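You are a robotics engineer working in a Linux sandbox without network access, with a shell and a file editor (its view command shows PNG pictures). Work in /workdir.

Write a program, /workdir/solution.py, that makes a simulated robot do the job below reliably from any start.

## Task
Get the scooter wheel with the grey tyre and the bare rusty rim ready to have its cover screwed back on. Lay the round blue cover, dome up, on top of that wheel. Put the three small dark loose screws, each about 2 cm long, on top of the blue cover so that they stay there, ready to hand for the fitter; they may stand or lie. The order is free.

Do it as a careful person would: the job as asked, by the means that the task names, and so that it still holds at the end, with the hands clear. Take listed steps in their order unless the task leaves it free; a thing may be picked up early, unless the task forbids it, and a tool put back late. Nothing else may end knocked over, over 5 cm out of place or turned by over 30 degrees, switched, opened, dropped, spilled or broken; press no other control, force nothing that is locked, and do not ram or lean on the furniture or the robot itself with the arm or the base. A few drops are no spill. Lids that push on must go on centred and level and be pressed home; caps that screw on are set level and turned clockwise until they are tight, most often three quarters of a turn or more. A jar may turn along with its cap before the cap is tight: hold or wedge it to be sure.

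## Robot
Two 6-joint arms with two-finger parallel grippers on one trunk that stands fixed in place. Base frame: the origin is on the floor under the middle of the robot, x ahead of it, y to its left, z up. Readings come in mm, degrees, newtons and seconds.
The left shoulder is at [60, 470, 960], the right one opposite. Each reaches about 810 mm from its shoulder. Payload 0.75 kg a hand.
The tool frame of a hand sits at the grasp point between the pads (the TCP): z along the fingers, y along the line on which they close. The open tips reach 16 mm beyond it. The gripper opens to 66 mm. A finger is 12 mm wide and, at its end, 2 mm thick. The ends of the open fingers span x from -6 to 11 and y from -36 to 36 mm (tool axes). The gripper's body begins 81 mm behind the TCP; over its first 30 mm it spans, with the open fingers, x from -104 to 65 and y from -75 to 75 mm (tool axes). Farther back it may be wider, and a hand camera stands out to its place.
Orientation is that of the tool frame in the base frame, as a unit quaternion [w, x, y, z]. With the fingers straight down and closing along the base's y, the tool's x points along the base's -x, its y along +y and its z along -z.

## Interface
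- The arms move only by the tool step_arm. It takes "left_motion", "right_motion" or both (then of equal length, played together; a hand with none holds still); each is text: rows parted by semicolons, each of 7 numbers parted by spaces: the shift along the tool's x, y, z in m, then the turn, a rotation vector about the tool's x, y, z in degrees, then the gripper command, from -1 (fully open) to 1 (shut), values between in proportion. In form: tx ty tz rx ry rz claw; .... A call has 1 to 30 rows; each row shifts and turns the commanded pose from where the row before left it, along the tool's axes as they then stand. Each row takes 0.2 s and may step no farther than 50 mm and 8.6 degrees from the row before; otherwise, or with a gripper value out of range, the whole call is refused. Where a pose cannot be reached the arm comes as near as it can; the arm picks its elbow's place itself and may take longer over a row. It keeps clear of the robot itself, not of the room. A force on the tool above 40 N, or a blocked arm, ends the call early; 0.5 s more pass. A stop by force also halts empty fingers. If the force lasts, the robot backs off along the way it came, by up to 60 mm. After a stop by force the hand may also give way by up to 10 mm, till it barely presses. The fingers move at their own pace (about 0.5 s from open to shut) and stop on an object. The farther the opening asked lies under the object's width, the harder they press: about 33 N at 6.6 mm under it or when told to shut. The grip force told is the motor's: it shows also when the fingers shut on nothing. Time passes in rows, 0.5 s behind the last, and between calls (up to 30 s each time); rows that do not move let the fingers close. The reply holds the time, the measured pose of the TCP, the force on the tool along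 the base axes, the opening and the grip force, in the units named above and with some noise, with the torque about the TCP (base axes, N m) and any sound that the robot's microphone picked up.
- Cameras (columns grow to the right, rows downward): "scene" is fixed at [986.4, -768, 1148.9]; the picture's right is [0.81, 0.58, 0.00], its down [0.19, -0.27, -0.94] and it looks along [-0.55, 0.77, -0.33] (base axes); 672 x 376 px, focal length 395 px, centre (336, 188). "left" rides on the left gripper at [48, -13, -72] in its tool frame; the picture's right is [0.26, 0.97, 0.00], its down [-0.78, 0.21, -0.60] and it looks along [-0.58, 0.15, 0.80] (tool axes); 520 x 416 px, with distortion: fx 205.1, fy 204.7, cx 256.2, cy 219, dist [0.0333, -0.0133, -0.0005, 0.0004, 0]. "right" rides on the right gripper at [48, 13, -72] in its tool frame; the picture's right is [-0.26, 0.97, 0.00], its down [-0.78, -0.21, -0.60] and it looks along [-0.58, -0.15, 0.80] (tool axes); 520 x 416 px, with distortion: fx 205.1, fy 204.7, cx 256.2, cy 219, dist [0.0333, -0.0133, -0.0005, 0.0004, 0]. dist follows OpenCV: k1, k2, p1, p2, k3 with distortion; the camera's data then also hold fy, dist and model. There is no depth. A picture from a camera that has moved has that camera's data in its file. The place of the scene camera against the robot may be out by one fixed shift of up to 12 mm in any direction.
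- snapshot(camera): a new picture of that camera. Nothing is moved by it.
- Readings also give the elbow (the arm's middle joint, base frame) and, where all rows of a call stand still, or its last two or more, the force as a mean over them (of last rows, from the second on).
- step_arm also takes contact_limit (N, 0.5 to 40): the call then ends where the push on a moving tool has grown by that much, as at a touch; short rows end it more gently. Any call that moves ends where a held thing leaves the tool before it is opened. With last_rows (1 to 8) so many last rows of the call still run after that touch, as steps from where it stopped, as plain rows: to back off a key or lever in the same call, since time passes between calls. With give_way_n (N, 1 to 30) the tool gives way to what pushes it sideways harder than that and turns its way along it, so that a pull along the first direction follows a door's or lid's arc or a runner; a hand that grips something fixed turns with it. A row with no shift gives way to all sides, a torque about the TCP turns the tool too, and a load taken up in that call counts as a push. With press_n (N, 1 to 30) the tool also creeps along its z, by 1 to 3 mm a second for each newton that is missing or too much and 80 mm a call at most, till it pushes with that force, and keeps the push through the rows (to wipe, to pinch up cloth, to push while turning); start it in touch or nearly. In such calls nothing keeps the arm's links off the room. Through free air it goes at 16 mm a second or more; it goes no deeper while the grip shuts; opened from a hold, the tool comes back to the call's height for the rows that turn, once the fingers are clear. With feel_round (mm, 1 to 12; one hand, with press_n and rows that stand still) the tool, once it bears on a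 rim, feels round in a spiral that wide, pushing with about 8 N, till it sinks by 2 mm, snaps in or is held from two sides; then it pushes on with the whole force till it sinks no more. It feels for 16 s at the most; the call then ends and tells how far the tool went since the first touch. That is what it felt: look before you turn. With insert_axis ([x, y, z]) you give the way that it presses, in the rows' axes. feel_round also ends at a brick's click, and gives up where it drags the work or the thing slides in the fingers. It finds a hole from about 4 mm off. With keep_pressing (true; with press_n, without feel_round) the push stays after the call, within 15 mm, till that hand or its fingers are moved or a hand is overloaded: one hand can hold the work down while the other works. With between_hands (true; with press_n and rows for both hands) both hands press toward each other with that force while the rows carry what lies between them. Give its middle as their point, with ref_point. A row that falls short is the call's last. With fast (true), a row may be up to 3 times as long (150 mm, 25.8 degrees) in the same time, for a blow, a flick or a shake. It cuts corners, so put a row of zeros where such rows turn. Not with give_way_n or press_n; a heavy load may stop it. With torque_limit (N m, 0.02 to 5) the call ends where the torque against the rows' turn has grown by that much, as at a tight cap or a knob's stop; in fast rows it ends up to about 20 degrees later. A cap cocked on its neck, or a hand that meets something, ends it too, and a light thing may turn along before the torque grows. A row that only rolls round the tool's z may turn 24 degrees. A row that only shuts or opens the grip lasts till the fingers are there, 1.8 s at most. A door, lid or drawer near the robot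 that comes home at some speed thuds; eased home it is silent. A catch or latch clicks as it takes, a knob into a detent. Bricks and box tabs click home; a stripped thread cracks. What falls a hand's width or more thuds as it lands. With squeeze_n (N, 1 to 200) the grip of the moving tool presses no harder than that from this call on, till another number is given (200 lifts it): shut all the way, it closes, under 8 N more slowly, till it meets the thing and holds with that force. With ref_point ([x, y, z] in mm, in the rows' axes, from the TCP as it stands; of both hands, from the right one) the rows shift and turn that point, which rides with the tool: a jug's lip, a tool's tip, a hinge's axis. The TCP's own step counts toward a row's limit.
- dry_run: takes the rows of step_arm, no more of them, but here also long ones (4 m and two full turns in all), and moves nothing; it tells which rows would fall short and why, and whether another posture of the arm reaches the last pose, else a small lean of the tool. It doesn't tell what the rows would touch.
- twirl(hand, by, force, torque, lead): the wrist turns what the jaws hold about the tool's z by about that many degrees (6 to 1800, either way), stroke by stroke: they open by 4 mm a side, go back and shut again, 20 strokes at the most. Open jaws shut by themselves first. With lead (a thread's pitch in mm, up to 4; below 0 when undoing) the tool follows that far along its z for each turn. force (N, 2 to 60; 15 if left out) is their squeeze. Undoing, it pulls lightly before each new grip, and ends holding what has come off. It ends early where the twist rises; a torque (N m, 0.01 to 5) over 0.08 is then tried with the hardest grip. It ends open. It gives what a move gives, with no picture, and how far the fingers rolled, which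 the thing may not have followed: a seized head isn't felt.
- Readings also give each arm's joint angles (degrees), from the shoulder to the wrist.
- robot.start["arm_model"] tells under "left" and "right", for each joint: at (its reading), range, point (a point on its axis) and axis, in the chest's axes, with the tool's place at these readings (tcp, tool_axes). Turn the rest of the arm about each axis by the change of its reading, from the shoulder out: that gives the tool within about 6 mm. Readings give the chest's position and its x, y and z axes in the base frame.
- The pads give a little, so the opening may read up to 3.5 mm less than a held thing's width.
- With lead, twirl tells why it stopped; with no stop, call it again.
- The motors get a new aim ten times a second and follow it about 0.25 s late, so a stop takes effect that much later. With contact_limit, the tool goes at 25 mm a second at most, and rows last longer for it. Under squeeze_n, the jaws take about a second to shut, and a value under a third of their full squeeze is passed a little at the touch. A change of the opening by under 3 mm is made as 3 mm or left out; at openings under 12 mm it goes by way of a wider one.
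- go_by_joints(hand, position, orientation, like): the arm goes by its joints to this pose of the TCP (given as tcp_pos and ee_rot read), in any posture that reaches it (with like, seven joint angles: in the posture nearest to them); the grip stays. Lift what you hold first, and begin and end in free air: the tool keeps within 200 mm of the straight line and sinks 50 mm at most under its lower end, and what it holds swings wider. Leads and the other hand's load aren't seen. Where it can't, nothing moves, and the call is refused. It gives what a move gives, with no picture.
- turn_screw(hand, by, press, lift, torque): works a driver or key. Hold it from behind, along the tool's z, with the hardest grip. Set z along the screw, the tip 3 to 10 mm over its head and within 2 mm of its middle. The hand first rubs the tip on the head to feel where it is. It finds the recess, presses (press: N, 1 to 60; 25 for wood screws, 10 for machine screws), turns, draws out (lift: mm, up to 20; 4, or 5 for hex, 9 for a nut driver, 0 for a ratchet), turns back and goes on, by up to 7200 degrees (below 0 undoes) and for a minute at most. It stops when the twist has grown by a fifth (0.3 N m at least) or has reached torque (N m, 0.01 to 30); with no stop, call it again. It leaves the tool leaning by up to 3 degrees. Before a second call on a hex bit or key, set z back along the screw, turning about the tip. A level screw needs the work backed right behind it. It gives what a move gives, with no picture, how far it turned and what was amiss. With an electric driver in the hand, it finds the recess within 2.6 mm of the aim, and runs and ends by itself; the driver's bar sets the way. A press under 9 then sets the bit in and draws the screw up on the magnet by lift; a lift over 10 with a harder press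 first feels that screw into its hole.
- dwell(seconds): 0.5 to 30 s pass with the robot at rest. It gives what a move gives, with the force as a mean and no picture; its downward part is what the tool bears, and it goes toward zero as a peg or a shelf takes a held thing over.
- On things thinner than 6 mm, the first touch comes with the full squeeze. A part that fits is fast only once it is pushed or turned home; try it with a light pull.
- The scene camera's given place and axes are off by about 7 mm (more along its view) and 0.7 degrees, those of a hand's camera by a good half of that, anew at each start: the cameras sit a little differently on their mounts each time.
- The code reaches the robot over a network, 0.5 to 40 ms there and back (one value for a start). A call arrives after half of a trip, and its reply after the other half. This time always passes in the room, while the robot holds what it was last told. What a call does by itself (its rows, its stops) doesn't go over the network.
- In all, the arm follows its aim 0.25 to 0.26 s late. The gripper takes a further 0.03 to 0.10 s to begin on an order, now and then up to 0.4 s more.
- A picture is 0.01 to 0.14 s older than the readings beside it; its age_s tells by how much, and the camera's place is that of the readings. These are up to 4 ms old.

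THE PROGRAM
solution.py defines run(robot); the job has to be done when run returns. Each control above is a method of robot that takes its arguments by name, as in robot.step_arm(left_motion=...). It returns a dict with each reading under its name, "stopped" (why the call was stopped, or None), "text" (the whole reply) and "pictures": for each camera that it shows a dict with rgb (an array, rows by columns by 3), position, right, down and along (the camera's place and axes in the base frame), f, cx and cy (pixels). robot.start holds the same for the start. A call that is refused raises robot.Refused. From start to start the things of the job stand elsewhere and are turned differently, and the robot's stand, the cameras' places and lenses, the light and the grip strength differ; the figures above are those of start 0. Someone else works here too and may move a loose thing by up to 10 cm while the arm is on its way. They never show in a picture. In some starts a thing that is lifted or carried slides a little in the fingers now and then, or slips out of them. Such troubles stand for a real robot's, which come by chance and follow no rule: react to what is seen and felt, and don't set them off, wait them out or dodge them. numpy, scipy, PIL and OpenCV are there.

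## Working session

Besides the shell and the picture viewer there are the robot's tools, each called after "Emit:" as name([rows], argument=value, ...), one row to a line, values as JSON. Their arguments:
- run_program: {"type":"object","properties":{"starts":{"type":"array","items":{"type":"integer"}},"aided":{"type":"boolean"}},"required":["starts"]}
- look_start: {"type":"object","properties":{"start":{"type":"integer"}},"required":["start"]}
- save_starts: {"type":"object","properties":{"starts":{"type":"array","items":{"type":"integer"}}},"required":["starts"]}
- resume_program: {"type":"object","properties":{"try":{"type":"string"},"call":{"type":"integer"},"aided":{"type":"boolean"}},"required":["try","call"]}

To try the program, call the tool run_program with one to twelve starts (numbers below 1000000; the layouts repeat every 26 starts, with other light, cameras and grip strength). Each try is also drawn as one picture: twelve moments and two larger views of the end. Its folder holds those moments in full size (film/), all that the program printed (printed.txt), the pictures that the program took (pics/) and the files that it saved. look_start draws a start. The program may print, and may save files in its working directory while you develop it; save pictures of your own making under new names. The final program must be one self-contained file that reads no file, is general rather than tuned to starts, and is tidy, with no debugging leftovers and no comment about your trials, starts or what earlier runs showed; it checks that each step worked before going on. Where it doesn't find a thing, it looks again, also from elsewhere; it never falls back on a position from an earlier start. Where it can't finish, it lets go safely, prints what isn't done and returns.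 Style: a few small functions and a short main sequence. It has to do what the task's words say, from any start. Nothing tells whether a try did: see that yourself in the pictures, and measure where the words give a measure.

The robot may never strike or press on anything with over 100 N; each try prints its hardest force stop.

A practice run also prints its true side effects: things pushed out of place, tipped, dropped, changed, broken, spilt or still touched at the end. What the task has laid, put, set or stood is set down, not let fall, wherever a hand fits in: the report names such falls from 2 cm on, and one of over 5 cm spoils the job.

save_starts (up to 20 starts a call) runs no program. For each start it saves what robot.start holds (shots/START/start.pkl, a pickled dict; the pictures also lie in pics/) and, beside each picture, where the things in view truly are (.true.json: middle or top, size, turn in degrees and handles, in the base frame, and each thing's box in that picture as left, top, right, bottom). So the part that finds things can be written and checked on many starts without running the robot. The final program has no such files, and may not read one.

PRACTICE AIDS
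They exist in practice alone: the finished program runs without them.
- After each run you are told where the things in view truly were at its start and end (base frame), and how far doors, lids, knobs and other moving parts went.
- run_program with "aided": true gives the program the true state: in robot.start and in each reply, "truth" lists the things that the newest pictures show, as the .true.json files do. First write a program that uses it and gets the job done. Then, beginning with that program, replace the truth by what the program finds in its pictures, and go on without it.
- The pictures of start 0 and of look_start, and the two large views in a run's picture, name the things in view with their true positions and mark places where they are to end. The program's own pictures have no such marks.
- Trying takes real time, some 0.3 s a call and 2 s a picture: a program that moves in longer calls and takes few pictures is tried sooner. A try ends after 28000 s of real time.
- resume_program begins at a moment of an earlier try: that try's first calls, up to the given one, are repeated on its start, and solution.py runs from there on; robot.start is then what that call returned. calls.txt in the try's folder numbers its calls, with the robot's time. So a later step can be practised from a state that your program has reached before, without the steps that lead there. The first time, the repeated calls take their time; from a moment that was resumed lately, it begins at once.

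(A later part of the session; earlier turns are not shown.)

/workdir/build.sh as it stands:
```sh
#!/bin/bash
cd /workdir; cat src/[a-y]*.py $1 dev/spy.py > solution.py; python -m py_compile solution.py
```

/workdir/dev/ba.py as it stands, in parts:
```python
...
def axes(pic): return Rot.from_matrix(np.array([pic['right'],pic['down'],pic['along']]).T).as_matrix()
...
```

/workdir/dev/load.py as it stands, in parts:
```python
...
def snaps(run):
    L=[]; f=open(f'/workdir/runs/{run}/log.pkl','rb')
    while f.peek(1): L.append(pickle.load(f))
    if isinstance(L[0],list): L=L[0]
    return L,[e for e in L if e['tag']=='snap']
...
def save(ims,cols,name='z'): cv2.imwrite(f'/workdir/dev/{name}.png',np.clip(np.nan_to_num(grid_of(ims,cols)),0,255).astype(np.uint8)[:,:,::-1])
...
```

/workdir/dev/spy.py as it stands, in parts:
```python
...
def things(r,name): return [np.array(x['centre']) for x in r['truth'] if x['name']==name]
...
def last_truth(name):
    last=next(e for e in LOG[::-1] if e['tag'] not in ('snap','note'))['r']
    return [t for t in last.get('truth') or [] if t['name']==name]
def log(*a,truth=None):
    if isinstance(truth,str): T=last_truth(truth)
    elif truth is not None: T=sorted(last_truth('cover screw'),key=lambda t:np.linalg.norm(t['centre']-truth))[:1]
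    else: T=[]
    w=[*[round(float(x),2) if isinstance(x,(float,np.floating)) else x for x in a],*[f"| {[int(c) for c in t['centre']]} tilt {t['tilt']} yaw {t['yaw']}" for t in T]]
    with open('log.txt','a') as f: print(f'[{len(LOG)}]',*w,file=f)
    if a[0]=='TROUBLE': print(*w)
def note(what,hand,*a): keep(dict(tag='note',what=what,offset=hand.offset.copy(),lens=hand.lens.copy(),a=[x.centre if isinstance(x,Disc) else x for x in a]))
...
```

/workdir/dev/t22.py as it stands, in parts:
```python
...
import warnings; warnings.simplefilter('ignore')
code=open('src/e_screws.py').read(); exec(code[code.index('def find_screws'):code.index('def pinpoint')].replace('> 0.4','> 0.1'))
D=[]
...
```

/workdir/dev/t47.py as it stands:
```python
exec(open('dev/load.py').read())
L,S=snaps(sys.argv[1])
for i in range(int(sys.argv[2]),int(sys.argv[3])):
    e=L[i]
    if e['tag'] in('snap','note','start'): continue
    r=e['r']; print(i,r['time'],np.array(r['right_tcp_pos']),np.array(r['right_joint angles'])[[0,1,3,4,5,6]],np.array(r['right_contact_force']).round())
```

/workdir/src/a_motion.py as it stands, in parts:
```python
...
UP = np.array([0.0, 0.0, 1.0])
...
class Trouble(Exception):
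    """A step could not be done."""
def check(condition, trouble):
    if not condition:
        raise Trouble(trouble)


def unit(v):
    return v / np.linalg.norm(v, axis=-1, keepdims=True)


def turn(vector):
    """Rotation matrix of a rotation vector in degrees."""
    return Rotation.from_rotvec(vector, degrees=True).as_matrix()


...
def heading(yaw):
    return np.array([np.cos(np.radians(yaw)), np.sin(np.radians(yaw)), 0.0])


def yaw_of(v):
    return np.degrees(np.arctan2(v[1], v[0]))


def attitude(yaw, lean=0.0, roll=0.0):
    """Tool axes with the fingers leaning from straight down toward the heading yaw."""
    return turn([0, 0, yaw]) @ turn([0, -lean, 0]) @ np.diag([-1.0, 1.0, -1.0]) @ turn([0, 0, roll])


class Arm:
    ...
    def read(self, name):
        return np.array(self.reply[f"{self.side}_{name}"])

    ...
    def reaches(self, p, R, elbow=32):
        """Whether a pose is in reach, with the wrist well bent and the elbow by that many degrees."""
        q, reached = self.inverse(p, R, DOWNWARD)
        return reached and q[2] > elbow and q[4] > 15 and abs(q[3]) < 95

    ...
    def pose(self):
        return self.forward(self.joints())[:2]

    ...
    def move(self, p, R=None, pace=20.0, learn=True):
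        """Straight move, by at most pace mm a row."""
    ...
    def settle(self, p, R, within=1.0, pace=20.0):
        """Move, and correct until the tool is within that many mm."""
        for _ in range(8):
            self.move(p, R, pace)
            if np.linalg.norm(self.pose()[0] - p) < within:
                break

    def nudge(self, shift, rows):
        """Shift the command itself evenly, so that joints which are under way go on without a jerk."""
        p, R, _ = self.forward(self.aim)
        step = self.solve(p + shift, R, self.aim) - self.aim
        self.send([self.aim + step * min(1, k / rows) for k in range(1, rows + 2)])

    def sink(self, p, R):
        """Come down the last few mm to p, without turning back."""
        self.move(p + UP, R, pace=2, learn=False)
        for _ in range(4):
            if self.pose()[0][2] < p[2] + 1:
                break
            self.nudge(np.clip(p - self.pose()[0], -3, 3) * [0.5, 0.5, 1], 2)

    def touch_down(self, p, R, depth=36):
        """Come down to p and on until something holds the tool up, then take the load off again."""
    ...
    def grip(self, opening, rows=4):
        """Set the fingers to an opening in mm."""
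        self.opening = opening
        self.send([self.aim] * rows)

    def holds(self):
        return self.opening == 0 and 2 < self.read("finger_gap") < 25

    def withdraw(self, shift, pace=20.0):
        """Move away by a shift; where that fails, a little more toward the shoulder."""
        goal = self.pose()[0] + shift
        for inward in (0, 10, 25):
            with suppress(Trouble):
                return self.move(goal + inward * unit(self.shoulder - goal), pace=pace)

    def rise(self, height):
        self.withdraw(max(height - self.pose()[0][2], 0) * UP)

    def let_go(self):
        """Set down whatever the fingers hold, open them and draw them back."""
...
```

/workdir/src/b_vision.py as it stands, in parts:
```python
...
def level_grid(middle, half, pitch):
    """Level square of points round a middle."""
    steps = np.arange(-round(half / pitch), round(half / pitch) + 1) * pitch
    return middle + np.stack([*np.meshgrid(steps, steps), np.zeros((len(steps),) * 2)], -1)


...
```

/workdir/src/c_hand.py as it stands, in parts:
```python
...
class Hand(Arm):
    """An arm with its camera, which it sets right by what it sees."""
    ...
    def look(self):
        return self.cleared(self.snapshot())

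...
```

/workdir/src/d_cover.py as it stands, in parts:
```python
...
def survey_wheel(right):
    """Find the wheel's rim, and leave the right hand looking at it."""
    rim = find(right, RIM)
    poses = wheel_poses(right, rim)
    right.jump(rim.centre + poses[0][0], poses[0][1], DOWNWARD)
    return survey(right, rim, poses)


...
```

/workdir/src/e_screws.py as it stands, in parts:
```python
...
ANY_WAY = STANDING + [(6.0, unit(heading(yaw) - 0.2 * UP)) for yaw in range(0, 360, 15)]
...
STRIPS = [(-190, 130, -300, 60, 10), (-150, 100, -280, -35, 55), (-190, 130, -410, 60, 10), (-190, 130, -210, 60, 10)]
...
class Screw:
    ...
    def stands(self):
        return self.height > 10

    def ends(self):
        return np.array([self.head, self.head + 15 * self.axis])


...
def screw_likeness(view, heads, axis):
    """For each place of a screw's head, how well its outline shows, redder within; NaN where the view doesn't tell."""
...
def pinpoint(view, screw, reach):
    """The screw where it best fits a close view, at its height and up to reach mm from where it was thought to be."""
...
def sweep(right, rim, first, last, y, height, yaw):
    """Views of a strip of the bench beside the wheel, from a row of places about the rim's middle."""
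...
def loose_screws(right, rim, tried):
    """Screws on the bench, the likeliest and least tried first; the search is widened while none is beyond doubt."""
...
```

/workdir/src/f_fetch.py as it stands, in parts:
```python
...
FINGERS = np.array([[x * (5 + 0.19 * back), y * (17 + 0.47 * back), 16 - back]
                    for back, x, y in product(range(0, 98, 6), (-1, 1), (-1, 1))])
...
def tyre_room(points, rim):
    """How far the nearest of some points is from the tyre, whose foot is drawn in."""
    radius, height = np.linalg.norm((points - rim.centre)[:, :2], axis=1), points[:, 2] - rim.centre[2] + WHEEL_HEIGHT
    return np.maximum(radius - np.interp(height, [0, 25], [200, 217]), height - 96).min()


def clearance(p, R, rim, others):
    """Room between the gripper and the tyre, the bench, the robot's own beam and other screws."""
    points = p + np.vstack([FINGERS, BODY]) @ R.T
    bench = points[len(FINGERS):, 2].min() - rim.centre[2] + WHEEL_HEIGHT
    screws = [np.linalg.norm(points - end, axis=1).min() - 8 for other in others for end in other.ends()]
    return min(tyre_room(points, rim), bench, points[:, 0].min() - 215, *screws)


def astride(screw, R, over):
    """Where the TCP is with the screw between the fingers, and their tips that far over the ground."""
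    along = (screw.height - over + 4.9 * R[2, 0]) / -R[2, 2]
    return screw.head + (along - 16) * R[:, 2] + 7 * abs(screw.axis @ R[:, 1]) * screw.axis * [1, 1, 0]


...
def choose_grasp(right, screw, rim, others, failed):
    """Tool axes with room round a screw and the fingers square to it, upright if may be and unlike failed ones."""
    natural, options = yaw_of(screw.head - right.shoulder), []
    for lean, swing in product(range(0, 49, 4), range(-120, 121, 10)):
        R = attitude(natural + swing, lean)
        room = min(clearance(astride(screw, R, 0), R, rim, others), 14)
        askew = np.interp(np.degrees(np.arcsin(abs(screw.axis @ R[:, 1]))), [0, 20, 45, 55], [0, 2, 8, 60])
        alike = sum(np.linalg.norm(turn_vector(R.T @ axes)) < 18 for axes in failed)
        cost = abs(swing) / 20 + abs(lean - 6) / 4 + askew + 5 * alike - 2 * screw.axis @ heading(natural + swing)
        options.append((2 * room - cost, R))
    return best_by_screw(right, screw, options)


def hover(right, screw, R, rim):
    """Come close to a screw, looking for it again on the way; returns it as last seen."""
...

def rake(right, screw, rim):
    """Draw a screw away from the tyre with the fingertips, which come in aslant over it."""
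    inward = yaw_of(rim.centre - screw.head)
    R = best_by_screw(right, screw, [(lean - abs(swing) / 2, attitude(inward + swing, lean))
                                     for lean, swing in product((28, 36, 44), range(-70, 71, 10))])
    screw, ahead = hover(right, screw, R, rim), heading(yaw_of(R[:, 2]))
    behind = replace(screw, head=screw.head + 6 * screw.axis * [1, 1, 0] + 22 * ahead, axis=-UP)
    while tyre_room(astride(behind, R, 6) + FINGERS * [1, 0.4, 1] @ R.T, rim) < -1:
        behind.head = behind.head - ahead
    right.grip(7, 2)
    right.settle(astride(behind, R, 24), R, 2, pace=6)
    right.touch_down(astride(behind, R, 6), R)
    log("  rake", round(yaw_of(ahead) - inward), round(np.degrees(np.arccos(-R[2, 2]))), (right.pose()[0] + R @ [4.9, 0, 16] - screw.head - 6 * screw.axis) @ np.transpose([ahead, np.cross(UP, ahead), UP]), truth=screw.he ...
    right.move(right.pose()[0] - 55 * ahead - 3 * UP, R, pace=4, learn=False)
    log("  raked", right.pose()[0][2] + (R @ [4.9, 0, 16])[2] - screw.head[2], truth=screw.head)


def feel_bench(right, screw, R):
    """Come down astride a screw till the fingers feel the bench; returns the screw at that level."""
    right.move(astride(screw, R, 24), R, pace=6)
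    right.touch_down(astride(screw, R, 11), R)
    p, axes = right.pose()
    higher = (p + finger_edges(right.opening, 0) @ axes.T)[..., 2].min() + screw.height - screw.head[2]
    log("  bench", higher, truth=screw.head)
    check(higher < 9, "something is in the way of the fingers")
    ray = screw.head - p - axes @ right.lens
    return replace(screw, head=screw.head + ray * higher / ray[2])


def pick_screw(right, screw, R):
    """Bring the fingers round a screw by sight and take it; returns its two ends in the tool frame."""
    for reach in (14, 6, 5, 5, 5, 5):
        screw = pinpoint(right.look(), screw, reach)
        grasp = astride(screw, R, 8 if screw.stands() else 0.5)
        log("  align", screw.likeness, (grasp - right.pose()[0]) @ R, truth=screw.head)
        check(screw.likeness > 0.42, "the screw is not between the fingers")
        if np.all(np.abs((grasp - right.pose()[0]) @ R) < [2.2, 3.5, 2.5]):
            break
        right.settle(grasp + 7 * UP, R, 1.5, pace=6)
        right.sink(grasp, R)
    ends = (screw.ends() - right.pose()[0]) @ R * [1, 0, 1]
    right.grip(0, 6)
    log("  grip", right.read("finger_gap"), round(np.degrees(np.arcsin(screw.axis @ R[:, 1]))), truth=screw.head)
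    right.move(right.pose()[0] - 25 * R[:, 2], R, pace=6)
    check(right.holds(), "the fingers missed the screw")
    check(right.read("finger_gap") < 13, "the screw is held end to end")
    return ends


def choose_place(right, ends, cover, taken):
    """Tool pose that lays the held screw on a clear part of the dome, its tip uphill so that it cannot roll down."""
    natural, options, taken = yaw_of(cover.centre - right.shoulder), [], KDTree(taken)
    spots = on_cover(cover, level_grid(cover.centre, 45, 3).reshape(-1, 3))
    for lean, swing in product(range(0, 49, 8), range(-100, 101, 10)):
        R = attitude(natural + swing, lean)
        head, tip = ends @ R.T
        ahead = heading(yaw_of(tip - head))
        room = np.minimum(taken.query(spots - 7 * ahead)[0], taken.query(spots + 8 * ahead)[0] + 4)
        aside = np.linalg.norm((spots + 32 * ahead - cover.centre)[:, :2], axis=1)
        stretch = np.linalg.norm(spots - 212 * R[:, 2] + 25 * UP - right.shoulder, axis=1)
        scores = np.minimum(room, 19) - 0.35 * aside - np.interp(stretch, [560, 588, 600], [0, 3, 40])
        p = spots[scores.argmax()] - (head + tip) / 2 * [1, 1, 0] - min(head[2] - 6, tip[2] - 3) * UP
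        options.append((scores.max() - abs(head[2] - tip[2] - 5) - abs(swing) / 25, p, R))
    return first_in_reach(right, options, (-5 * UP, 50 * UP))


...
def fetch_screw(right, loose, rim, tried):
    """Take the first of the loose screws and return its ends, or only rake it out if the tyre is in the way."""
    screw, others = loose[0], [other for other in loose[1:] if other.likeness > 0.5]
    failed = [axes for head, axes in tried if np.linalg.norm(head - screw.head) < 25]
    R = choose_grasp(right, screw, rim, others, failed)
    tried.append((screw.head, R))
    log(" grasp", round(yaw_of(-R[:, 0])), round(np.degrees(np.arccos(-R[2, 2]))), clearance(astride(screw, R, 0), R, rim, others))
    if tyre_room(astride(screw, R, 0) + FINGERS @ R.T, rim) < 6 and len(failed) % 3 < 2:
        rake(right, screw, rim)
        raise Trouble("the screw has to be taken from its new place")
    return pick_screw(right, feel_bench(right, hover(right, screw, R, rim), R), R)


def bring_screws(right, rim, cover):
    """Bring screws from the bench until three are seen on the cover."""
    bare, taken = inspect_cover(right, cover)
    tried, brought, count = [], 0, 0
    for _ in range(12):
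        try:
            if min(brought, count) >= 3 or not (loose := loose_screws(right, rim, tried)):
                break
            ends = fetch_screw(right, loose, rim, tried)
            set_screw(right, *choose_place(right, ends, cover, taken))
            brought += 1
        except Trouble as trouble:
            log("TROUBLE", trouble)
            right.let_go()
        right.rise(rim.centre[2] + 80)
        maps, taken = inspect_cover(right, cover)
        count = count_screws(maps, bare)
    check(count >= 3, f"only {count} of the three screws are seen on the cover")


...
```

```bash
cd /workdir && cp -r src src_old4 && python - <<'EOF'
import re
s=open('src/f_fetch.py').read()
a=s.index('def rake('); b=s.index('def feel_bench(')
s=s[:a]+s[b:]
s=s.replace('''askew = np.interp(np.degrees(np.arcsin(abs(screw.axis @ R[:, 1]))), [0, 20, 45, 55], [0, 2, 8, 60])''',
'''askew = np.interp(screw.askew(R), [0, 20, 45, 55, 70, 85], [0, 2, 8, 60, 26, 14])''')
a=s.index('def pick_screw('); b=s.index('def choose_place(')
s=s[:a]+'''def straddle(right, screw, R):
    """Bring the fingers round a screw by sight; returns it as last seen."""
    for reach in (14, 6, 5, 5, 5, 5):
        screw = pinpoint(right.look(), screw, reach)
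        grasp = astride(screw, R, 8 if screw.stands() else 0.5)
        log("  align", screw.likeness, (grasp - right.pose()[0]) @ R, truth=screw.head)
        check(screw.likeness > 0.36, "the screw is not between the fingers")
        if np.all(np.abs((grasp - right.pose()[0]) @ R) < [2.2, 3.5, 2.5]):
            break
        right.settle(grasp + 7 * UP, R, 1.5, pace=6)
        right.sink(grasp, R)
    return screw


def draw_out(right, screw, rim):
    """Pinch a screw by its two ends and draw it away from the tyre."""
    right.grip(PINCH_TO[0], 6)
    log("  pinch", right.read("finger_gap"), round(screw.askew(right.pose()[1])), truth=screw.head)
    right.move(right.pose()[0] + 55 * heading(yaw_of(screw.head - rim.centre)) + 3 * UP, pace=5)
    log("  drawn", right.read("finger_gap"), truth=right.pose()[0])


PINCH_TO = [13]


def pick_screw(right, screw, R):
    """Take the screw that is between the fingers; returns its two ends in the tool frame."""
    ends = (screw.ends() - right.pose()[0]) @ R * [1, 0, 1]
    right.grip(0, 6)
    log("  grip", right.read("finger_gap"), round(np.degrees(np.arcsin(screw.axis @ R[:, 1]))), truth=screw.head)
    right.move(right.pose()[0] - 25 * R[:, 2], R, pace=6)
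    check(right.holds(), "the fingers missed the screw")
    check(right.read("finger_gap") < 13, "the screw is held end to end")
    return ends


'''+s[b:]
a=s.index('    if tyre_room(astride(screw, R, 0) + FINGERS @ R.T, rim) < 6'); b=s.index('def bring_screws(')
s=s[:a]+'''    screw = straddle(right, feel_bench(right, hover(right, screw, R, rim), R), R)
    if screw.askew(R) > 60:
        draw_out(right, screw, rim)
        raise Trouble("the screw has to be taken from its new place")
    return pick_screw(right, screw, R)


'''+s[b:]
s=s.replace('''    return screw.head + (along - 16) * R[:, 2] + 7 * abs(screw.axis @ R[:, 1]) * screw.axis * [1, 1, 0]''',
'''    shift = 7 * abs(screw.axis @ R[:, 1]) * screw.axis + 4 * (screw.askew(R) > 60) * R[:, 2]
    return screw.head + (along - 16) * R[:, 2] + shift * [1, 1, 0]''')
open('src/f_fetch.py','w').write(s)
s=open('src/e_screws.py').read()
s=s.replace('''    def ends(self):''','''    def askew(self, R):
        """By how many degrees it is out of square with the fingers of a tool with these axes."""
        return 0 if self.stands() else np.degrees(np.arcsin(abs(heading(yaw_of(self.axis)) @ R[:, 1])))

    def ends(self):''')
open('src/e_screws.py','w').write(s)
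EOF
cat > dev/x_tyre.py <<'EOF'


def experiment(robot):
    left, right = Hand(robot, "left"), Hand(robot, "right")
    rim = survey_wheel(right); W = things(robot.start, "scooter wheel")[0]
    rng = np.random.default_rng(int(abs(rim.centre[0]) * 1000) % 9999)
    def mine(c): return np.r_[(np.array(c) - W + rim.centre)[:2], rim.centre[2] - 84]
    def true_near(p):
        t = min(last_truth("cover screw"), key=lambda t: np.linalg.norm(mine(t["centre"]) - p), default=None)
        return (mine(t["centre"]), t) if t and np.linalg.norm(mine(t["centre"]) - p) < 90 else (p, None)
    def radius(p): return round(np.linalg.norm((p - rim.centre)[:2]))
    def put(ends, at, axis_yaw):
        best = None
        for lean, yaw, roll in product((4, 12), range(-60, 121, 10), (0,) if abs((ends[1] - ends[0])[2]) < 11 else (-22, 22)):
            R = turn(roll * heading(yaw)) @ attitude(yaw, lean); head, tip = ends @ R.T
            p = at - (head + tip) / 2 * [1, 1, 0] - (min(head[2], tip[2] + 3) - 7) * UP
            s = abs(unit((tip - head)[:2]) @ heading(axis_yaw)[:2]) + min(clearance(p, R, rim, []), 8) / 8
            if (not best or s > best[0]) and right.reaches(p, R) and right.reaches(p + 160 * UP, R): best = s, p, R
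        _, p, R = best
        right.rise(rim.centre[2] + 60); right.move(p * [1, 1, 0] + (rim.centre[2] + 60) * UP, attitude(30, 10)); right.move(p + 60 * UP, R); right.settle(p + 12 * UP, R, 2, pace=6); right.sink(p, R)
        right.grip(24); right.withdraw(40 * UP, pace=6)
    def push(at, goal):
        p, t = true_near(at); inward = heading(yaw_of(rim.centre - p)); R = attitude(yaw_of(inward), 40)
        s = Screw(p - 26 * inward, 6.0, -UP, 1); right.opening = 7
        right.rise(rim.centre[2] + 20); right.move(astride(s, R, 70), R); right.move(astride(s, R, 24), R, pace=6); right.touch_down(astride(s, R, 11), R)
        for _ in range(40):
            right.nudge(3 * inward, 2); p, t = true_near(p)
            if radius(p) <= goal or radius(right.pose()[0]) < 232: break
        right.withdraw(-40 * R[:, 2], pace=8); right.rise(rim.centre[2] + 80)
        return true_near(p)[0]
    def put_back(goal):
        p, R = right.pose(); c, t = true_near(p + 14 * R[:, 2]); a = np.clip(yaw_of(c - rim.centre) + rng.uniform(-8, 8), -120, -80)
        Q = turn((a + 180 + rng.uniform(-28, 28) - yaw_of(R[:, 2])) * UP); tip = p + 14 * R[:, 2]
        at = lambda r: rim.centre * [1, 1, 0] + r * heading(a) + (tip[2] - 2) * UP - 14 * Q @ R[:, 2]
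        right.move(at(radius(tip)) + 4 * UP, Q @ R, pace=6); right.settle(at(goal + 12), Q @ R, 2, pace=5)
        for _ in range(10):
            c, t = true_near(right.pose()[0] + 14 * right.pose()[1][:, 2])
            if radius(c) <= goal: break
            right.nudge(-2.5 * heading(a), 2)
        right.grip(24); right.withdraw(-40 * R[:, 2], pace=8); right.rise(rim.centre[2] + 80)
        return true_near(c)[0]
    def local(views, p):
        grid = level_grid(p, 15, 1.5); best = None
        for h, axis in ANY_WAY:
            L = [screw_likeness(v, grid * [1, 1, 0] + (rim.centre[2] - 90 + h) * UP, axis) for v in views]
            m = sum(cv2.dilate(np.nan_to_num(l), np.ones((3, 3))) * np.isfinite(l) for l in L) / np.maximum(sum(np.isfinite(l) for l in L) + 0.3, 2)
            if not best or m.max() > best.likeness: best = Screw(grid.reshape(-1, 3)[m.argmax()] * [1, 1, 0] + (rim.centre[2] - 90 + h) * UP, h, axis, m.max())
        return best
    ends = None
    for k, spot in enumerate(([-60, -480], [40, -480], None)):
        for _ in range(3):
            try:
                loose = [s for s in loose_screws(right, rim, [(rim.centre + [x, -480, -84], 0) for x in (-60, 40) for _ in range(9)]) if s.head[1] > rim.centre[1] - 440]
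                ends = fetch_screw(right, loose, rim, [])
                if spot: put(ends, np.clip(rim.centre + [*spot, -84], [420, -540, 0], 999), 0); right.rise(rim.centre[2] + 80)
                break
            except Trouble as t:
                log("trouble", t); right.let_go(); right.rise(rim.centre[2] + 80)
    story, tried = [], []
    for cycle in range(11):
        try:
            if ends is not None:
                a = rng.uniform(-112, -82); at = rim.centre + 268 * heading(a) - 84 * UP
                put(ends, at, a + 90 + rng.uniform(-20, 20)); p = push(at, rng.uniform(219, 230)); tried = []
        except Trouble as t:
            log("TROUBLE", "harness", t); break
        views, ends = [], None
        for strip in STRIPS[:2]:
            note("sweep", right, rim); views += sweep(right, rim, *strip); note("swept", right, rim)
        s = local(views, p); PINCH_TO[0] = (13, 0)[cycle % 2]
        line = f"r{radius(p)}/{radius(s.head)} {'S' if s.stands() else round(np.degrees(np.arccos(s.axis @ heading(yaw_of(rim.centre - s.head)))))} L{s.likeness:.2f} "
        try:
            ends = fetch_screw(right, [s], rim, tried); line += "GOT"
        except Trouble as t:
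            c = true_near(right.pose()[0] + 14 * right.pose()[1][:, 2])[0]; gap = right.read("finger_gap")
            line += f"drawn{PINCH_TO[0]} gap{gap:.0f} r{radius(c)}" if "new place" in str(t) else str(t)[:36]
            try:
                if "new place" in str(t) and gap > 15 and radius(c) > 250: p = put_back(rng.uniform(217, 230)); tried = []
                else: right.let_go(); p = true_near(c if "new place" in str(t) else p)[0]; right.rise(rim.centre[2] + 80)
            except Trouble as t:
                log("TROUBLE", "harness", t); story.append(line); break
        story.append(line); log("story", line)
    log("TROUBLE", " | ".join(story))
EOF
./build.sh dev/x_tyre.py
```

```text
(no output)
```

Emit:
run_program(starts=[28,34,33,21], aided=true)

```text
start 28: the program ran to its end; ended at 1050 s after 763 calls; force stops 3, the hardest at 40 N; side effects: screw is still touched; picture: runs/030_start28/film.png
truly, at the start (base frame, mm): wheel cover middle [500.0, 240.0, 901.0], turned -90.0 degrees; scooter wheel middle [470.0, -70.0, 767.0], turned -90.0 degrees; cover screw middle [420.0, -310.0, 730.0], turned -108.0 degrees; cover screw middle [345.0, -319.0, 730.0], turned -91.0 degrees; cover screw middle [466.0, -419.0, 730.0], turned 93.0 degrees; spark plug middle [641.0, 551.0, 926.0], turned -90.0 degrees; old engine middle [686.0, 744.0, 852.0], turned -90.0 degrees
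truly, at the end (base frame, mm): wheel cover middle [500.0, 240.0, 901.0], turned -90.0 degrees; scooter wheel middle [470.0, -70.0, 767.0], turned -90.0 degrees; cover screw middle [379.0, -275.0, 728.0], turned 84.0 degrees; spark plug middle [641.0, 551.0, 926.0], turned -90.0 degrees; old engine middle [686.0, 744.0, 852.0], turned -90.0 degrees; brake drum middle [712.0, -391.0, 738.0], turned -90.0 degrees; hammer middle [786.0, -177.0, 861.0], turned -93.0 degrees
truly, parts that move: wheel axle turns from 0 (shut) to 360 (open) degrees: 0 at the start, 0 to 0 on the way, 0 at the end
TROUBLE !! 571.6 stopped in row 6 (right hand): the force on the tool passed its limit at 40 N (the readings are from after the stop); the commanded pose is now the measured one []
TROUBLE !! 659.7 stopped in row 4 (right hand): the force on the tool passed its limit at 40 N (the readings are from after the stop); the commanded pose is now the measured one []
TROUBLE !! 1050.3 stopped in row 3 (right hand): the force on the tool passed its limit at 40 N (the readings are from after the stop); the commanded pose is now the measured one []
TROUBLE harness stopped in row 3 (right hand): the force on the tool passed its limit at 40 N (the readings are from after the stop); the commanded pose is now the measured one
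TROUBLE r228/227 97 L0.50 the screw is not where it was seen | r228/227 97 L0.51 drawn0 gap19 r283 | r223/220 117 L0.51 stopped in row 6 (right hand): the f | r223/220 117 L0.52 stopped in row 4 (right hand): the f | r223/222 117 L0.49 drawn13 gap19 r273 | r227/227 101 L0.54 drawn0 gap19 r281 | r221/221 92 L0.52 drawn13 gap19 r274 | r227/228 82 L0.57 drawn0 gap19 r281

start 34: the program ran to its end; ended at 1020 s after 713 calls; force stops 1, the hardest at 40 N; side effects: none; picture: runs/030_start34/film.png
truly, at the start (base frame, mm): wheel cover middle [550.0, 290.0, 901.0], turned -90.0 degrees; scooter wheel middle [520.0, -20.0, 767.0], turned -90.0 degrees; cover screw middle [499.0, -310.0, 730.0], turned 95.0 degrees; cover screw middle [449.0, -332.0, 730.0], turned -154.0 degrees; cover screw middle [639.0, -358.0, 730.0], turned -125.0 degrees; spark plug middle [691.0, 601.0, 926.0], turned -90.0 degrees; old engine middle [736.0, 794.0, 852.0], turned -90.0 degrees
truly, at the end (base frame, mm): wheel cover middle [550.0, 290.0, 901.0], turned -90.0 degrees; scooter wheel middle [520.0, -20.0, 767.0], turned -90.0 degrees; cover screw middle [435.0, -283.0, 725.0], turned -173.0 degrees; brake drum middle [762.0, -341.0, 738.0], turned -90.0 degrees; spark plug middle [691.0, 601.0, 926.0], turned -90.0 degrees; old engine middle [736.0, 794.0, 852.0], turned -90.0 degrees; crankcase half middle [751.0, -535.0, 759.0], turned -90.0 degrees
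truly, parts that move: wheel axle turns from 0 (shut) to 360 (open) degrees: 0 at the start, 0 to 0 on the way, 0 at the end
TROUBLE !! 1020.4 stopped in row 3 (right hand): the force on the tool passed its limit at 40 N (the readings are from after the stop); the commanded pose is now the measured one []
TROUBLE harness stopped in row 3 (right hand): the force on the tool passed its limit at 40 N (the readings are from after the stop); the commanded pose is now the measured one
TROUBLE r227/222 141 L0.41 GOT | r224/217 169 L0.36 GOT | r234/226 166 L0.47 GOT | r251/244 169 L0.60 GOT | r225/219 169 L0.35 GOT

start 33: the program ran to its end; ended at 1952 s after 1347 calls; force stops 0; side effects: screw is still touched; picture: runs/030_start33/film.png
truly, at the start (base frame, mm): wheel cover middle [550.0, 340.0, 901.0], turned -90.0 degrees; scooter wheel middle [520.0, 30.0, 767.0], turned -90.0 degrees; cover screw middle [516.0, -233.0, 730.0], turned 141.0 degrees; cover screw middle [442.0, -210.0, 730.0], turned -170.0 degrees; cover screw middle [592.0, -287.0, 730.0], turned 142.0 degrees; spark plug middle [691.0, 651.0, 926.0], turned -90.0 degrees; old engine middle [736.0, 844.0, 852.0], turned -90.0 degrees
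truly, at the end (base frame, mm): wheel cover middle [550.0, 340.0, 901.0], turned -90.0 degrees; scooter wheel middle [520.0, 30.0, 767.0], turned -90.0 degrees; cover screw middle [555.0, -203.0, 744.0], turned -23.0 degrees; brake drum middle [762.0, -291.0, 738.0], turned -90.0 degrees; hammer middle [836.0, -77.0, 861.0], turned -93.0 degrees; crankcase half middle [751.0, -485.0, 759.0], turned -90.0 degrees; spark plug middle [691.0, 651.0, 926.0], turned -90.0 degrees; old engine middle [736.0, 844.0, 852.0], turned -90.0 degrees; screwdriver middle [774.0, 165.0, 865.0], turned 6.0 degrees
truly, parts that move: wheel axle turns from 0 (shut) to 360 (open) degrees: 0 at the start, 0 to 0 on the way, 0 at the end
TROUBLE r260/254 168 L0.62 GOT | r220/215 168 L0.49 GOT | r250/243 151 L0.66 GOT | r267/261 167 L0.60 GOT | r251/247 146 L0.66 the screw is not between the fingers | r250/246 146 L0.62 GOT | r267/262 168 L0.68 GOT | r223/217 169 L0.41 GOT | r265/259 165 L0.69 GOT | r228/222 165 L0.51 the fingers missed the screw | r235/230 166 L0.48 GOT

start 21: the program ran to its end; ended at 990 s after 718 calls; force stops 2, the hardest at 40 N; side effects: none; picture: runs/030_start21/film.png
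truly, at the start (base frame, mm): wheel cover middle [600.0, 340.0, 901.0], turned -90.0 degrees; scooter wheel middle [570.0, 30.0, 767.0], turned -90.0 degrees; cover screw middle [563.0, -231.0, 730.0], turned -37.0 degrees; cover screw middle [511.0, -227.0, 730.0], turned -37.0 degrees; cover screw middle [651.0, -282.0, 730.0], turned -7.0 degrees
truly, at the end (base frame, mm): wheel cover middle [600.0, 340.0, 901.0], turned -90.0 degrees; scooter wheel middle [570.0, 30.0, 767.0], turned -90.0 degrees; cover screw middle [601.0, -447.0, 725.0], turned 46.0 degrees; cover screw middle [512.0, -448.0, 725.0], turned -140.0 degrees; cover screw middle [535.0, -185.0, 725.0], turned -82.0 degrees; brake drum middle [812.0, -291.0, 738.0], turned -90.0 degrees; hammer middle [886.0, -77.0, 861.0], turned -93.0 degrees; crankcase half middle [801.0, -485.0, 759.0], turned -90.0 degrees
TROUBLE !! 582.9 stopped in row 5 (right hand): the force on the tool passed its limit at 40 N (the readings are from after the stop); the commanded pose is now the measured one []
TROUBLE !! 753.8 stopped in row 3 (right hand): the force on the tool passed its limit at 40 N (the readings are from after the stop); the commanded pose is now the measured one []
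TROUBLE r223/219 107 L0.42 drawn13 gap19 r279 | r220/221 81 L0.44 the screw is not between the fingers | r220/221 81 L0.46 drawn13 gap13 r218 | r218/219 67 L0.43 stopped in row 5 (right hand): the f | r218/221 67 L0.43 the screw is not where it was seen | r218/221 67 L0.42 the screw is not where it was seen | r218/221 67 L0.44 stopped in row 3 (right hand): the f | r218/219 67 L0.44 the screw is not where it was seen | r218/219 67 L0.43 the screw is not where it was seen | r218/219 67 L0.39 the screw is not where it was seen | r218/219 67 L0.44 the screw is not between the fingers
```

```bash
cd /workdir; for s in 28 21; do echo "== $s"; grep -v "loose" runs/030_start$s/log.txt | awk 'f||/story/{f=1} {print}' | tail -n +22 | cut -c1-150; done
```

```text
== 28
[169]   hover 45 0.8 | [382, -372, 725] tilt 79 yaw -135.0
[178]   bench -1.51 | [382, -372, 725] tilt 79 yaw -135.0
[179]   align 0.83 [ 6.5 -5.4 -0.6] | [382, -372, 725] tilt 79 yaw -135.0
[187]   align 0.82 [ 6.6 -5.6 -0.1] | [382, -372, 725] tilt 79 yaw -135.0
[192]   align 0.85 [ 6.3 -5.7  0.5] | [382, -371, 725] tilt 79 yaw -134.0
[196]   align 0.82 [ 7.8 -5.2  0.3] | [382, -371, 725] tilt 79 yaw -134.0
[201]   align 0.81 [ 4.2 -3.1 -0.4] | [382, -371, 725] tilt 79 yaw -134.0
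[206]   align 0.81 [ 5.8 -4.8  0.4] | [382, -371, 725] tilt 79 yaw -134.0
[211]   grip 3.9 -36 | [379, -364, 726] tilt 85 yaw -125.0
[291]  grasp 86 40 12.38
[294]   hover 95 0.53 | [428, -294, 725] tilt 79 yaw 105.0
[297] story r228/227 97 L0.50 the screw is not where it was seen
[337]  grasp 86 40 12.38
[340]   hover 95 0.57 | [428, -294, 725] tilt 79 yaw 105.0
[342]   hover 45 0.54 | [428, -294, 725] tilt 79 yaw 105.0
[350]   bench -0.08 | [428, -294, 725] tilt 79 yaw 105.0
[351]   align 0.62 [-8.2 -2.1  6.4] | [428, -294, 725] tilt 79 yaw 105.0
[354]   align 0.62 [-1.3  1.   1.2] | [428, -294, 725] tilt 79 yaw 105.0
[355]   pinch 19.0 83 | [430, -294, 726] tilt 81 yaw 100.0
[356]   drawn 19.0 | [418, -348, 728] tilt 81 yaw 100.0
[369] story r228/227 97 L0.51 drawn0 gap19 r283
[409]  grasp 59 16 -5.21
[412]   hover 95 0.73 | [410, -285, 725] tilt 79 yaw 117.0
[414]   hover 45 0.68 | [410, -285, 725] tilt 79 yaw 117.0
[416] TROUBLE !! 571.6 stopped in row 6 (right hand): the force on the tool passed its limit at 40 N (the readings are from after the stop); the comma
[419] story r223/220 117 L0.51 stopped in row 6 (right hand): the f
[459]  grasp 99 48 2.0
[462]   hover 95 0.68 | [410, -285, 725] tilt 79 yaw 117.0
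[464]   hover 45 0.75 | [410, -285, 725] tilt 79 yaw 117.0
[472]   bench 0.27 | [410, -285, 725] tilt 79 yaw 117.0
[473]   align 0.78 [-8.2  3.1  8.3] | [410, -285, 725] tilt 79 yaw 117.0
[478]   align 0.57 [-1.4  0.4  2.6] | [410, -285, 725] tilt 79 yaw 117.0
[489]   align 0.56 [-1.4  0.8  2.7] | [410, -285, 725] tilt 79 yaw 117.0
[491] TROUBLE !! 659.7 stopped in row 4 (right hand): the force on the tool passed its limit at 40 N (the readings are from after the stop); the comma
[494] story r223/220 117 L0.52 stopped in row 4 (right hand): the f
[534]  grasp 89 32 3.67
[537]   hover 95 0.62 | [410, -285, 725] tilt 79 yaw 117.0
[539]   hover 45 0.64 | [410, -285, 725] tilt 79 yaw 117.0
[547]   bench -0.14 | [410, -285, 725] tilt 79 yaw 117.0
[548]   align 0.47 [-7.2 -1.7  3.9] | [410, -285, 725] tilt 79 yaw 117.0
[560]   align 0.47 [ 1.6  6.7 -0.7] | [410, -285, 725] tilt 79 yaw 117.0
[566]   align 0.5 [ 2.1  5.7 -0.8] | [410, -285, 725] tilt 79 yaw 117.0
[569]   align 0.39 [-0.2 -1.5  1.3] | [410, -285, 725] tilt 79 yaw 117.0
[570]   pinch 19.2 68 | [409, -285, 726] tilt 79 yaw 118.0
[571]   drawn 19.2 | [402, -334, 740] tilt 76 yaw 122.0
[587] story r223/222 117 L0.49 drawn13 gap19 r273
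[627]  grasp 77 36 13.77
[630]   hover 95 0.62 | [415, -290, 725] tilt 79 yaw 99.0
[632]   hover 45 0.62 | [415, -290, 725] tilt 79 yaw 99.0
[640]   bench -0.24 | [415, -290, 725] tilt 79 yaw 99.0
[641]   align 0.63 [-5.9  0.6  3.6] | [415, -290, 725] tilt 79 yaw 99.0
[644]   align 0.61 [ 0.1 -0.6 -0. ] | [415, -290, 725] tilt 79 yaw 99.0
[645]   pinch 19.0 78 | [414, -289, 726] tilt 79 yaw 100.0
[646]   drawn 19.0 | [405, -343, 730] tilt 78 yaw 100.0
[657] story r227/227 101 L0.54 drawn0 gap19 r281
[697]  grasp 70 32 5.24
[700]   hover 95 0.64 | [394, -277, 725] tilt 79 yaw 88.0
[702]   hover 45 0.67 | [394, -277, 725] tilt 79 yaw 88.0
[710]   bench -0.21 | [394, -277, 725] tilt 79 yaw 88.0
[711]   align 0.4 [-4.1  1.6  2.3] | [394, -277, 725] tilt 79 yaw 88.0
[716]   align 0.5 [-2.3 -1.6  0.7] | [394, -277, 725] tilt 79 yaw 88.0
[719]   align 0.47 [-0.  -0.2 -0.6] | [394, -277, 725] tilt 79 yaw 88.0
[720]   pinch 19.0 89 | [395, -277, 726] tilt 83 yaw 85.0
[721]   drawn 19.0 | [378, -328, 729] tilt 82 yaw 85.0
[732] story r221/221 92 L0.52 drawn13 gap19 r274
[772]  grasp 72 28 8.53
[775]   hover 95 0.67 | [375, -276, 725] tilt 79 yaw 74.0
[777]   hover 45 0.63 | [375, -276, 725] tilt 79 yaw 74.0
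[785]   bench -0.8 | [375, -276, 725] tilt 79 yaw 74.0
[786]   align 0.66 [-4.5  0.9  1.8] | [375, -276, 725] tilt 79 yaw 74.0
[791]   align 0.59 [-0.6 -0.5  1.2] | [375, -276, 725] tilt 79 yaw 74.0
[792]   pinch 19.2 80 | [373, -276, 726] tilt 78 yaw 76.0
[793]   drawn 19.2 | [354, -326, 730] tilt 78 yaw 76.0
[804] TROUBLE !! 1050.3 stopped in row 3 (right hand): the force on the tool passed its limit at 40 N (the readings are from after the stop); the comm
[804] TROUBLE harness stopped in row 3 (right hand): the force on the tool passed its limit at 40 N (the readings are from after the stop); the comman
[804] TROUBLE r228/227 97 L0.50 the screw is not where it was seen | r228/227 97 L0.51 drawn0 gap19 r283 | r223/220 117 L0.51 stopped in row 6 (right 
[804] MB 200 cpu 75.55
== 21
[150]   align 0.89 [-0.7 -0.2  1.2] | [651, -282, 730] tilt 0 yaw -7.0
[151]   grip 10.6 0 | [651, -281, 730] tilt 0 yaw -7.0
[230]  grasp 90 44 7.17
[233]   hover 95 0.61 | [551, -192, 725] tilt 79 yaw -40.0
[235]   hover 45 0.71 | [551, -192, 725] tilt 79 yaw -40.0
[243]   bench 1.36 | [551, -192, 725] tilt 79 yaw -40.0
[244]   align 0.59 [-4.   2.4  3.2] | [551, -192, 725] tilt 79 yaw -40.0
[249]   align 0.59 [-0.6 -0.2 -0. ] | [551, -192, 725] tilt 79 yaw -40.0
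[250]   pinch 19.0 75 | [554, -191, 725] tilt 78 yaw -46.0
[251]   drawn 19.0 | [550, -248, 727] tilt 77 yaw -46.0
[261] story r223/219 107 L0.42 drawn13 gap19 r279
[297]  grasp 80 44 5.92
[300]   hover 95 0.66 | [538, -188, 725] tilt 79 yaw -72.0
[302]   hover 45 0.71 | [538, -188, 725] tilt 79 yaw -72.0
[310]   bench 1.12 | [538, -188, 725] tilt 79 yaw -72.0
[311]   align 0.54 [-5.2  0.2  4.4] | [538, -188, 725] tilt 79 yaw -72.0
[315]   align 0.41 [ 5.2 -4.8 -5.2] | [538, -188, 725] tilt 79 yaw -72.0
[320]   align 0.36 [ 2.5 -7.7 -2.4] | [538, -188, 725] tilt 79 yaw -72.0
[323] story r220/221 81 L0.44 the screw is not between the fingers
[359]  grasp 80 44 5.92
[362]   hover 95 0.71 | [538, -188, 725] tilt 79 yaw -72.0
[364]   hover 45 0.74 | [538, -188, 725] tilt 79 yaw -72.0
[372]   bench 1.45 | [538, -188, 725] tilt 79 yaw -72.0
[373]   align 0.58 [-4.5  0.6  3.7] | [538, -188, 725] tilt 79 yaw -72.0
[376]   align 0.41 [ 3.7  3.3 -3.1] | [538, -188, 725] tilt 79 yaw -72.0
[379]   align 0.46 [-1.  -5.8  0.4] | [538, -188, 725] tilt 79 yaw -72.0
[387]   align 0.54 [-0.9  0.9  1.3] | [538, -188, 725] tilt 79 yaw -72.0
[388]   pinch 12.9 80 | [535, -185, 725] tilt 78 yaw -89.0
[389]   drawn 12.9 | [535, -185, 725] tilt 79 yaw -82.0
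[392] story r220/221 81 L0.46 drawn13 gap13 r218
[428]  grasp 110 28 -10.23
[431]   hover 95 0.72 | [535, -185, 725] tilt 79 yaw -82.0
[433]   hover 45 0.73 | [535, -185, 725] tilt 79 yaw -82.0
[435] TROUBLE !! 582.9 stopped in row 5 (right hand): the force on the tool passed its limit at 40 N (the readings are from after the stop); the comma
[438] story r218/219 67 L0.43 stopped in row 5 (right hand): the f
[474]  grasp 60 44 -3.78
[477]   hover 95 0.63 | [535, -185, 725] tilt 79 yaw -82.0
[479]   hover 45 0.49 | [535, -185, 725] tilt 79 yaw -82.0
[482] story r218/221 67 L0.43 the screw is not where it was seen
[518]  grasp 70 28 -3.65
[521]   hover 95 0.53 | [535, -185, 725] tilt 79 yaw -82.0
[524] story r218/221 67 L0.42 the screw is not where it was seen
[560]  grasp 110 28 -8.67
[563]   hover 95 0.67 | [535, -185, 725] tilt 79 yaw -82.0
[565]   hover 45 0.76 | [535, -185, 725] tilt 79 yaw -82.0
[574] TROUBLE !! 753.8 stopped in row 3 (right hand): the force on the tool passed its limit at 40 N (the readings are from after the stop); the comma
[577] story r218/221 67 L0.44 stopped in row 3 (right hand): the f
[613]  grasp 60 44 -5.18
[616]   hover 95 0.51 | [535, -185, 725] tilt 79 yaw -82.0
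[619] story r218/219 67 L0.44 the screw is not where it was seen
[655]  grasp 70 28 -5.03
[658]   hover 95 0.45 | [535, -185, 725] tilt 79 yaw -82.0
[661] story r218/219 67 L0.43 the screw is not where it was seen
[697]  grasp 80 12 -5.23
[700]   hover 95 0.46 | [535, -185, 725] tilt 79 yaw -82.0
[703] story r218/219 67 L0.39 the screw is not where it was seen
[739]  grasp 80 44 3.58
[742]   hover 95 0.69 | [535, -185, 725] tilt 79 yaw -82.0
[744]   hover 45 0.71 | [535, -185, 725] tilt 79 yaw -82.0
[752]   bench 1.4 | [535, -185, 725] tilt 79 yaw -82.0
[753]   align 0.47 [ 2.2  5.5 -2.7] | [535, -185, 725] tilt 79 yaw -82.0
[757]   align 0.53 [-6.2 -3.   5.1] | [535, -185, 725] tilt 79 yaw -82.0
[766]   align 0.28 [ 1.9  3.7 -1.5] | [535, -185, 725] tilt 79 yaw -82.0
[769] story r218/219 67 L0.44 the screw is not between the fingers
[769] TROUBLE r223/219 107 L0.42 drawn13 gap19 r279 | r220/221 81 L0.44 the screw is not between the fingers | r220/221 81 L0.46 drawn13 gap13 r218 | 
[769] MB 196 cpu 54.74
```

```bash
cd /workdir && cat > dev/t49.py <<'EOF'
exec(open('dev/load.py').read())
ims=[]
for a in sys.argv[1:]:
    if '_' in a: L,S=snaps(a); continue
    i=int(a)-1
    while L[i]['tag']!='snap': i-=1
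    im=np.ascontiguousarray(cv2.resize(255*(L[i]['pic']['rgb'][90:310,150:370]/255.)**0.55,None,fx=1.5,fy=1.5)); cv2.putText(im,a,(4,18),0,0.6,(255,255,0),2); ims.append(im)
save(ims,4)
EOF
python dev/t49.py 030_start21 302 311 315 320 479 521 658 766 030_start28 294 548 711 187; sed -n 18,22p runs/030_start28/log.txt; python dev/t47.py 030_start28 176 197
```

```text
[115]   hover 45 0.68 | [420, -310, 730] tilt 0 yaw -108.0
[123]   bench -0.87 | [420, -310, 730] tilt 0 yaw -108.0
[124]   align 0.76 [-1.1  0.5 -8. ] | [420, -310, 730] tilt 0 yaw -108.0
[131]   align 0.71 [ 1.1  0.2 -0.5] | [420, -310, 730] tilt 0 yaw -108.0
[132]   grip 10.4 0 | [420, -310, 730] tilt 1 yaw -108.0
176 262.4 [ 390.3 -364.   736.5] [ 20.   27.2 124.6  -9.2  24.3  44.5] [-14.  -3.  16.]
177 263.3 [ 390.4 -364.2  736.4] [ 19.8  27.2 124.5  -8.8  24.3  44.3] [-12.  -3.  13.]
179 264.9 [ 381.1 -368.7  741.7] [ 19.9  25.8 125.6  -9.1  26.3  44.2] [ 12.   5. -12.]
180 265.8 [ 382.3 -366.7  741.7] [ 19.9  25.8 125.6  -8.2  25.8  43. ] [ 11.   4. -10.]
181 266.7 [ 381.8 -367.5  742.7] [ 19.9  25.6 125.7  -8.7  26.1  43.6] [ 12.   4. -11.]
182 268.4 [ 388.4 -363.8  739.2] [ 20.1  26.6 124.8  -8.8  25.   44. ] [-11.  -4.   6.]
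183 269.6 [ 389.3 -363.1  738.3] [ 20.1  26.8 124.7  -8.8  24.6  44. ] [-5. -2.  8.]
184 270.7 [ 390.3 -363.5  737.9] [ 20.   26.9 124.7  -8.8  24.2  44. ] [-1.  2.  6.]
185 271.8 [ 390.8 -363.7  736.9] [ 19.9  27.1 124.8  -8.9  23.7  44. ] [ 5.  5.  8.]
187 273.4 [ 382.9 -367.8  744.8] [ 19.8  25.3 125.6  -8.7  26.4  44. ] [ 11.   4. -12.]
188 275.3 [ 388.6 -362.8  739.7] [ 20.3  26.6 124.7  -8.9  25.1  44.5] [-10.  -5.   7.]
189 276.4 [ 390.3 -362.2  738.9] [ 20.2  26.8 124.6  -9.1  24.5  44.5] [-2.  0.  7.]
190 277.5 [ 391.4 -363.3  737.5] [ 20.   27.  124.6  -9.2  24.   44.5] [ 2.  1.  7.]
192 279.1 [ 382.7 -367.3  743.5] [ 20.   25.6 125.5  -8.9  26.4  43.9] [  8.   3. -12.]
193 281.0 [ 391.1 -363.7  739.7] [ 19.9  26.7 124.4  -8.8  25.   44.2] [-12.  -3.   7.]
194 282.1 [ 392.5 -364.   737.4] [ 19.8  27.1 124.4  -8.9  24.2  44.3] [-2.  0.  8.]
196 283.6 [ 382.5 -365.7  743.4] [ 20.2  25.3 126.   -8.9  25.4  44.3] [ 12.   4. -11.]
```

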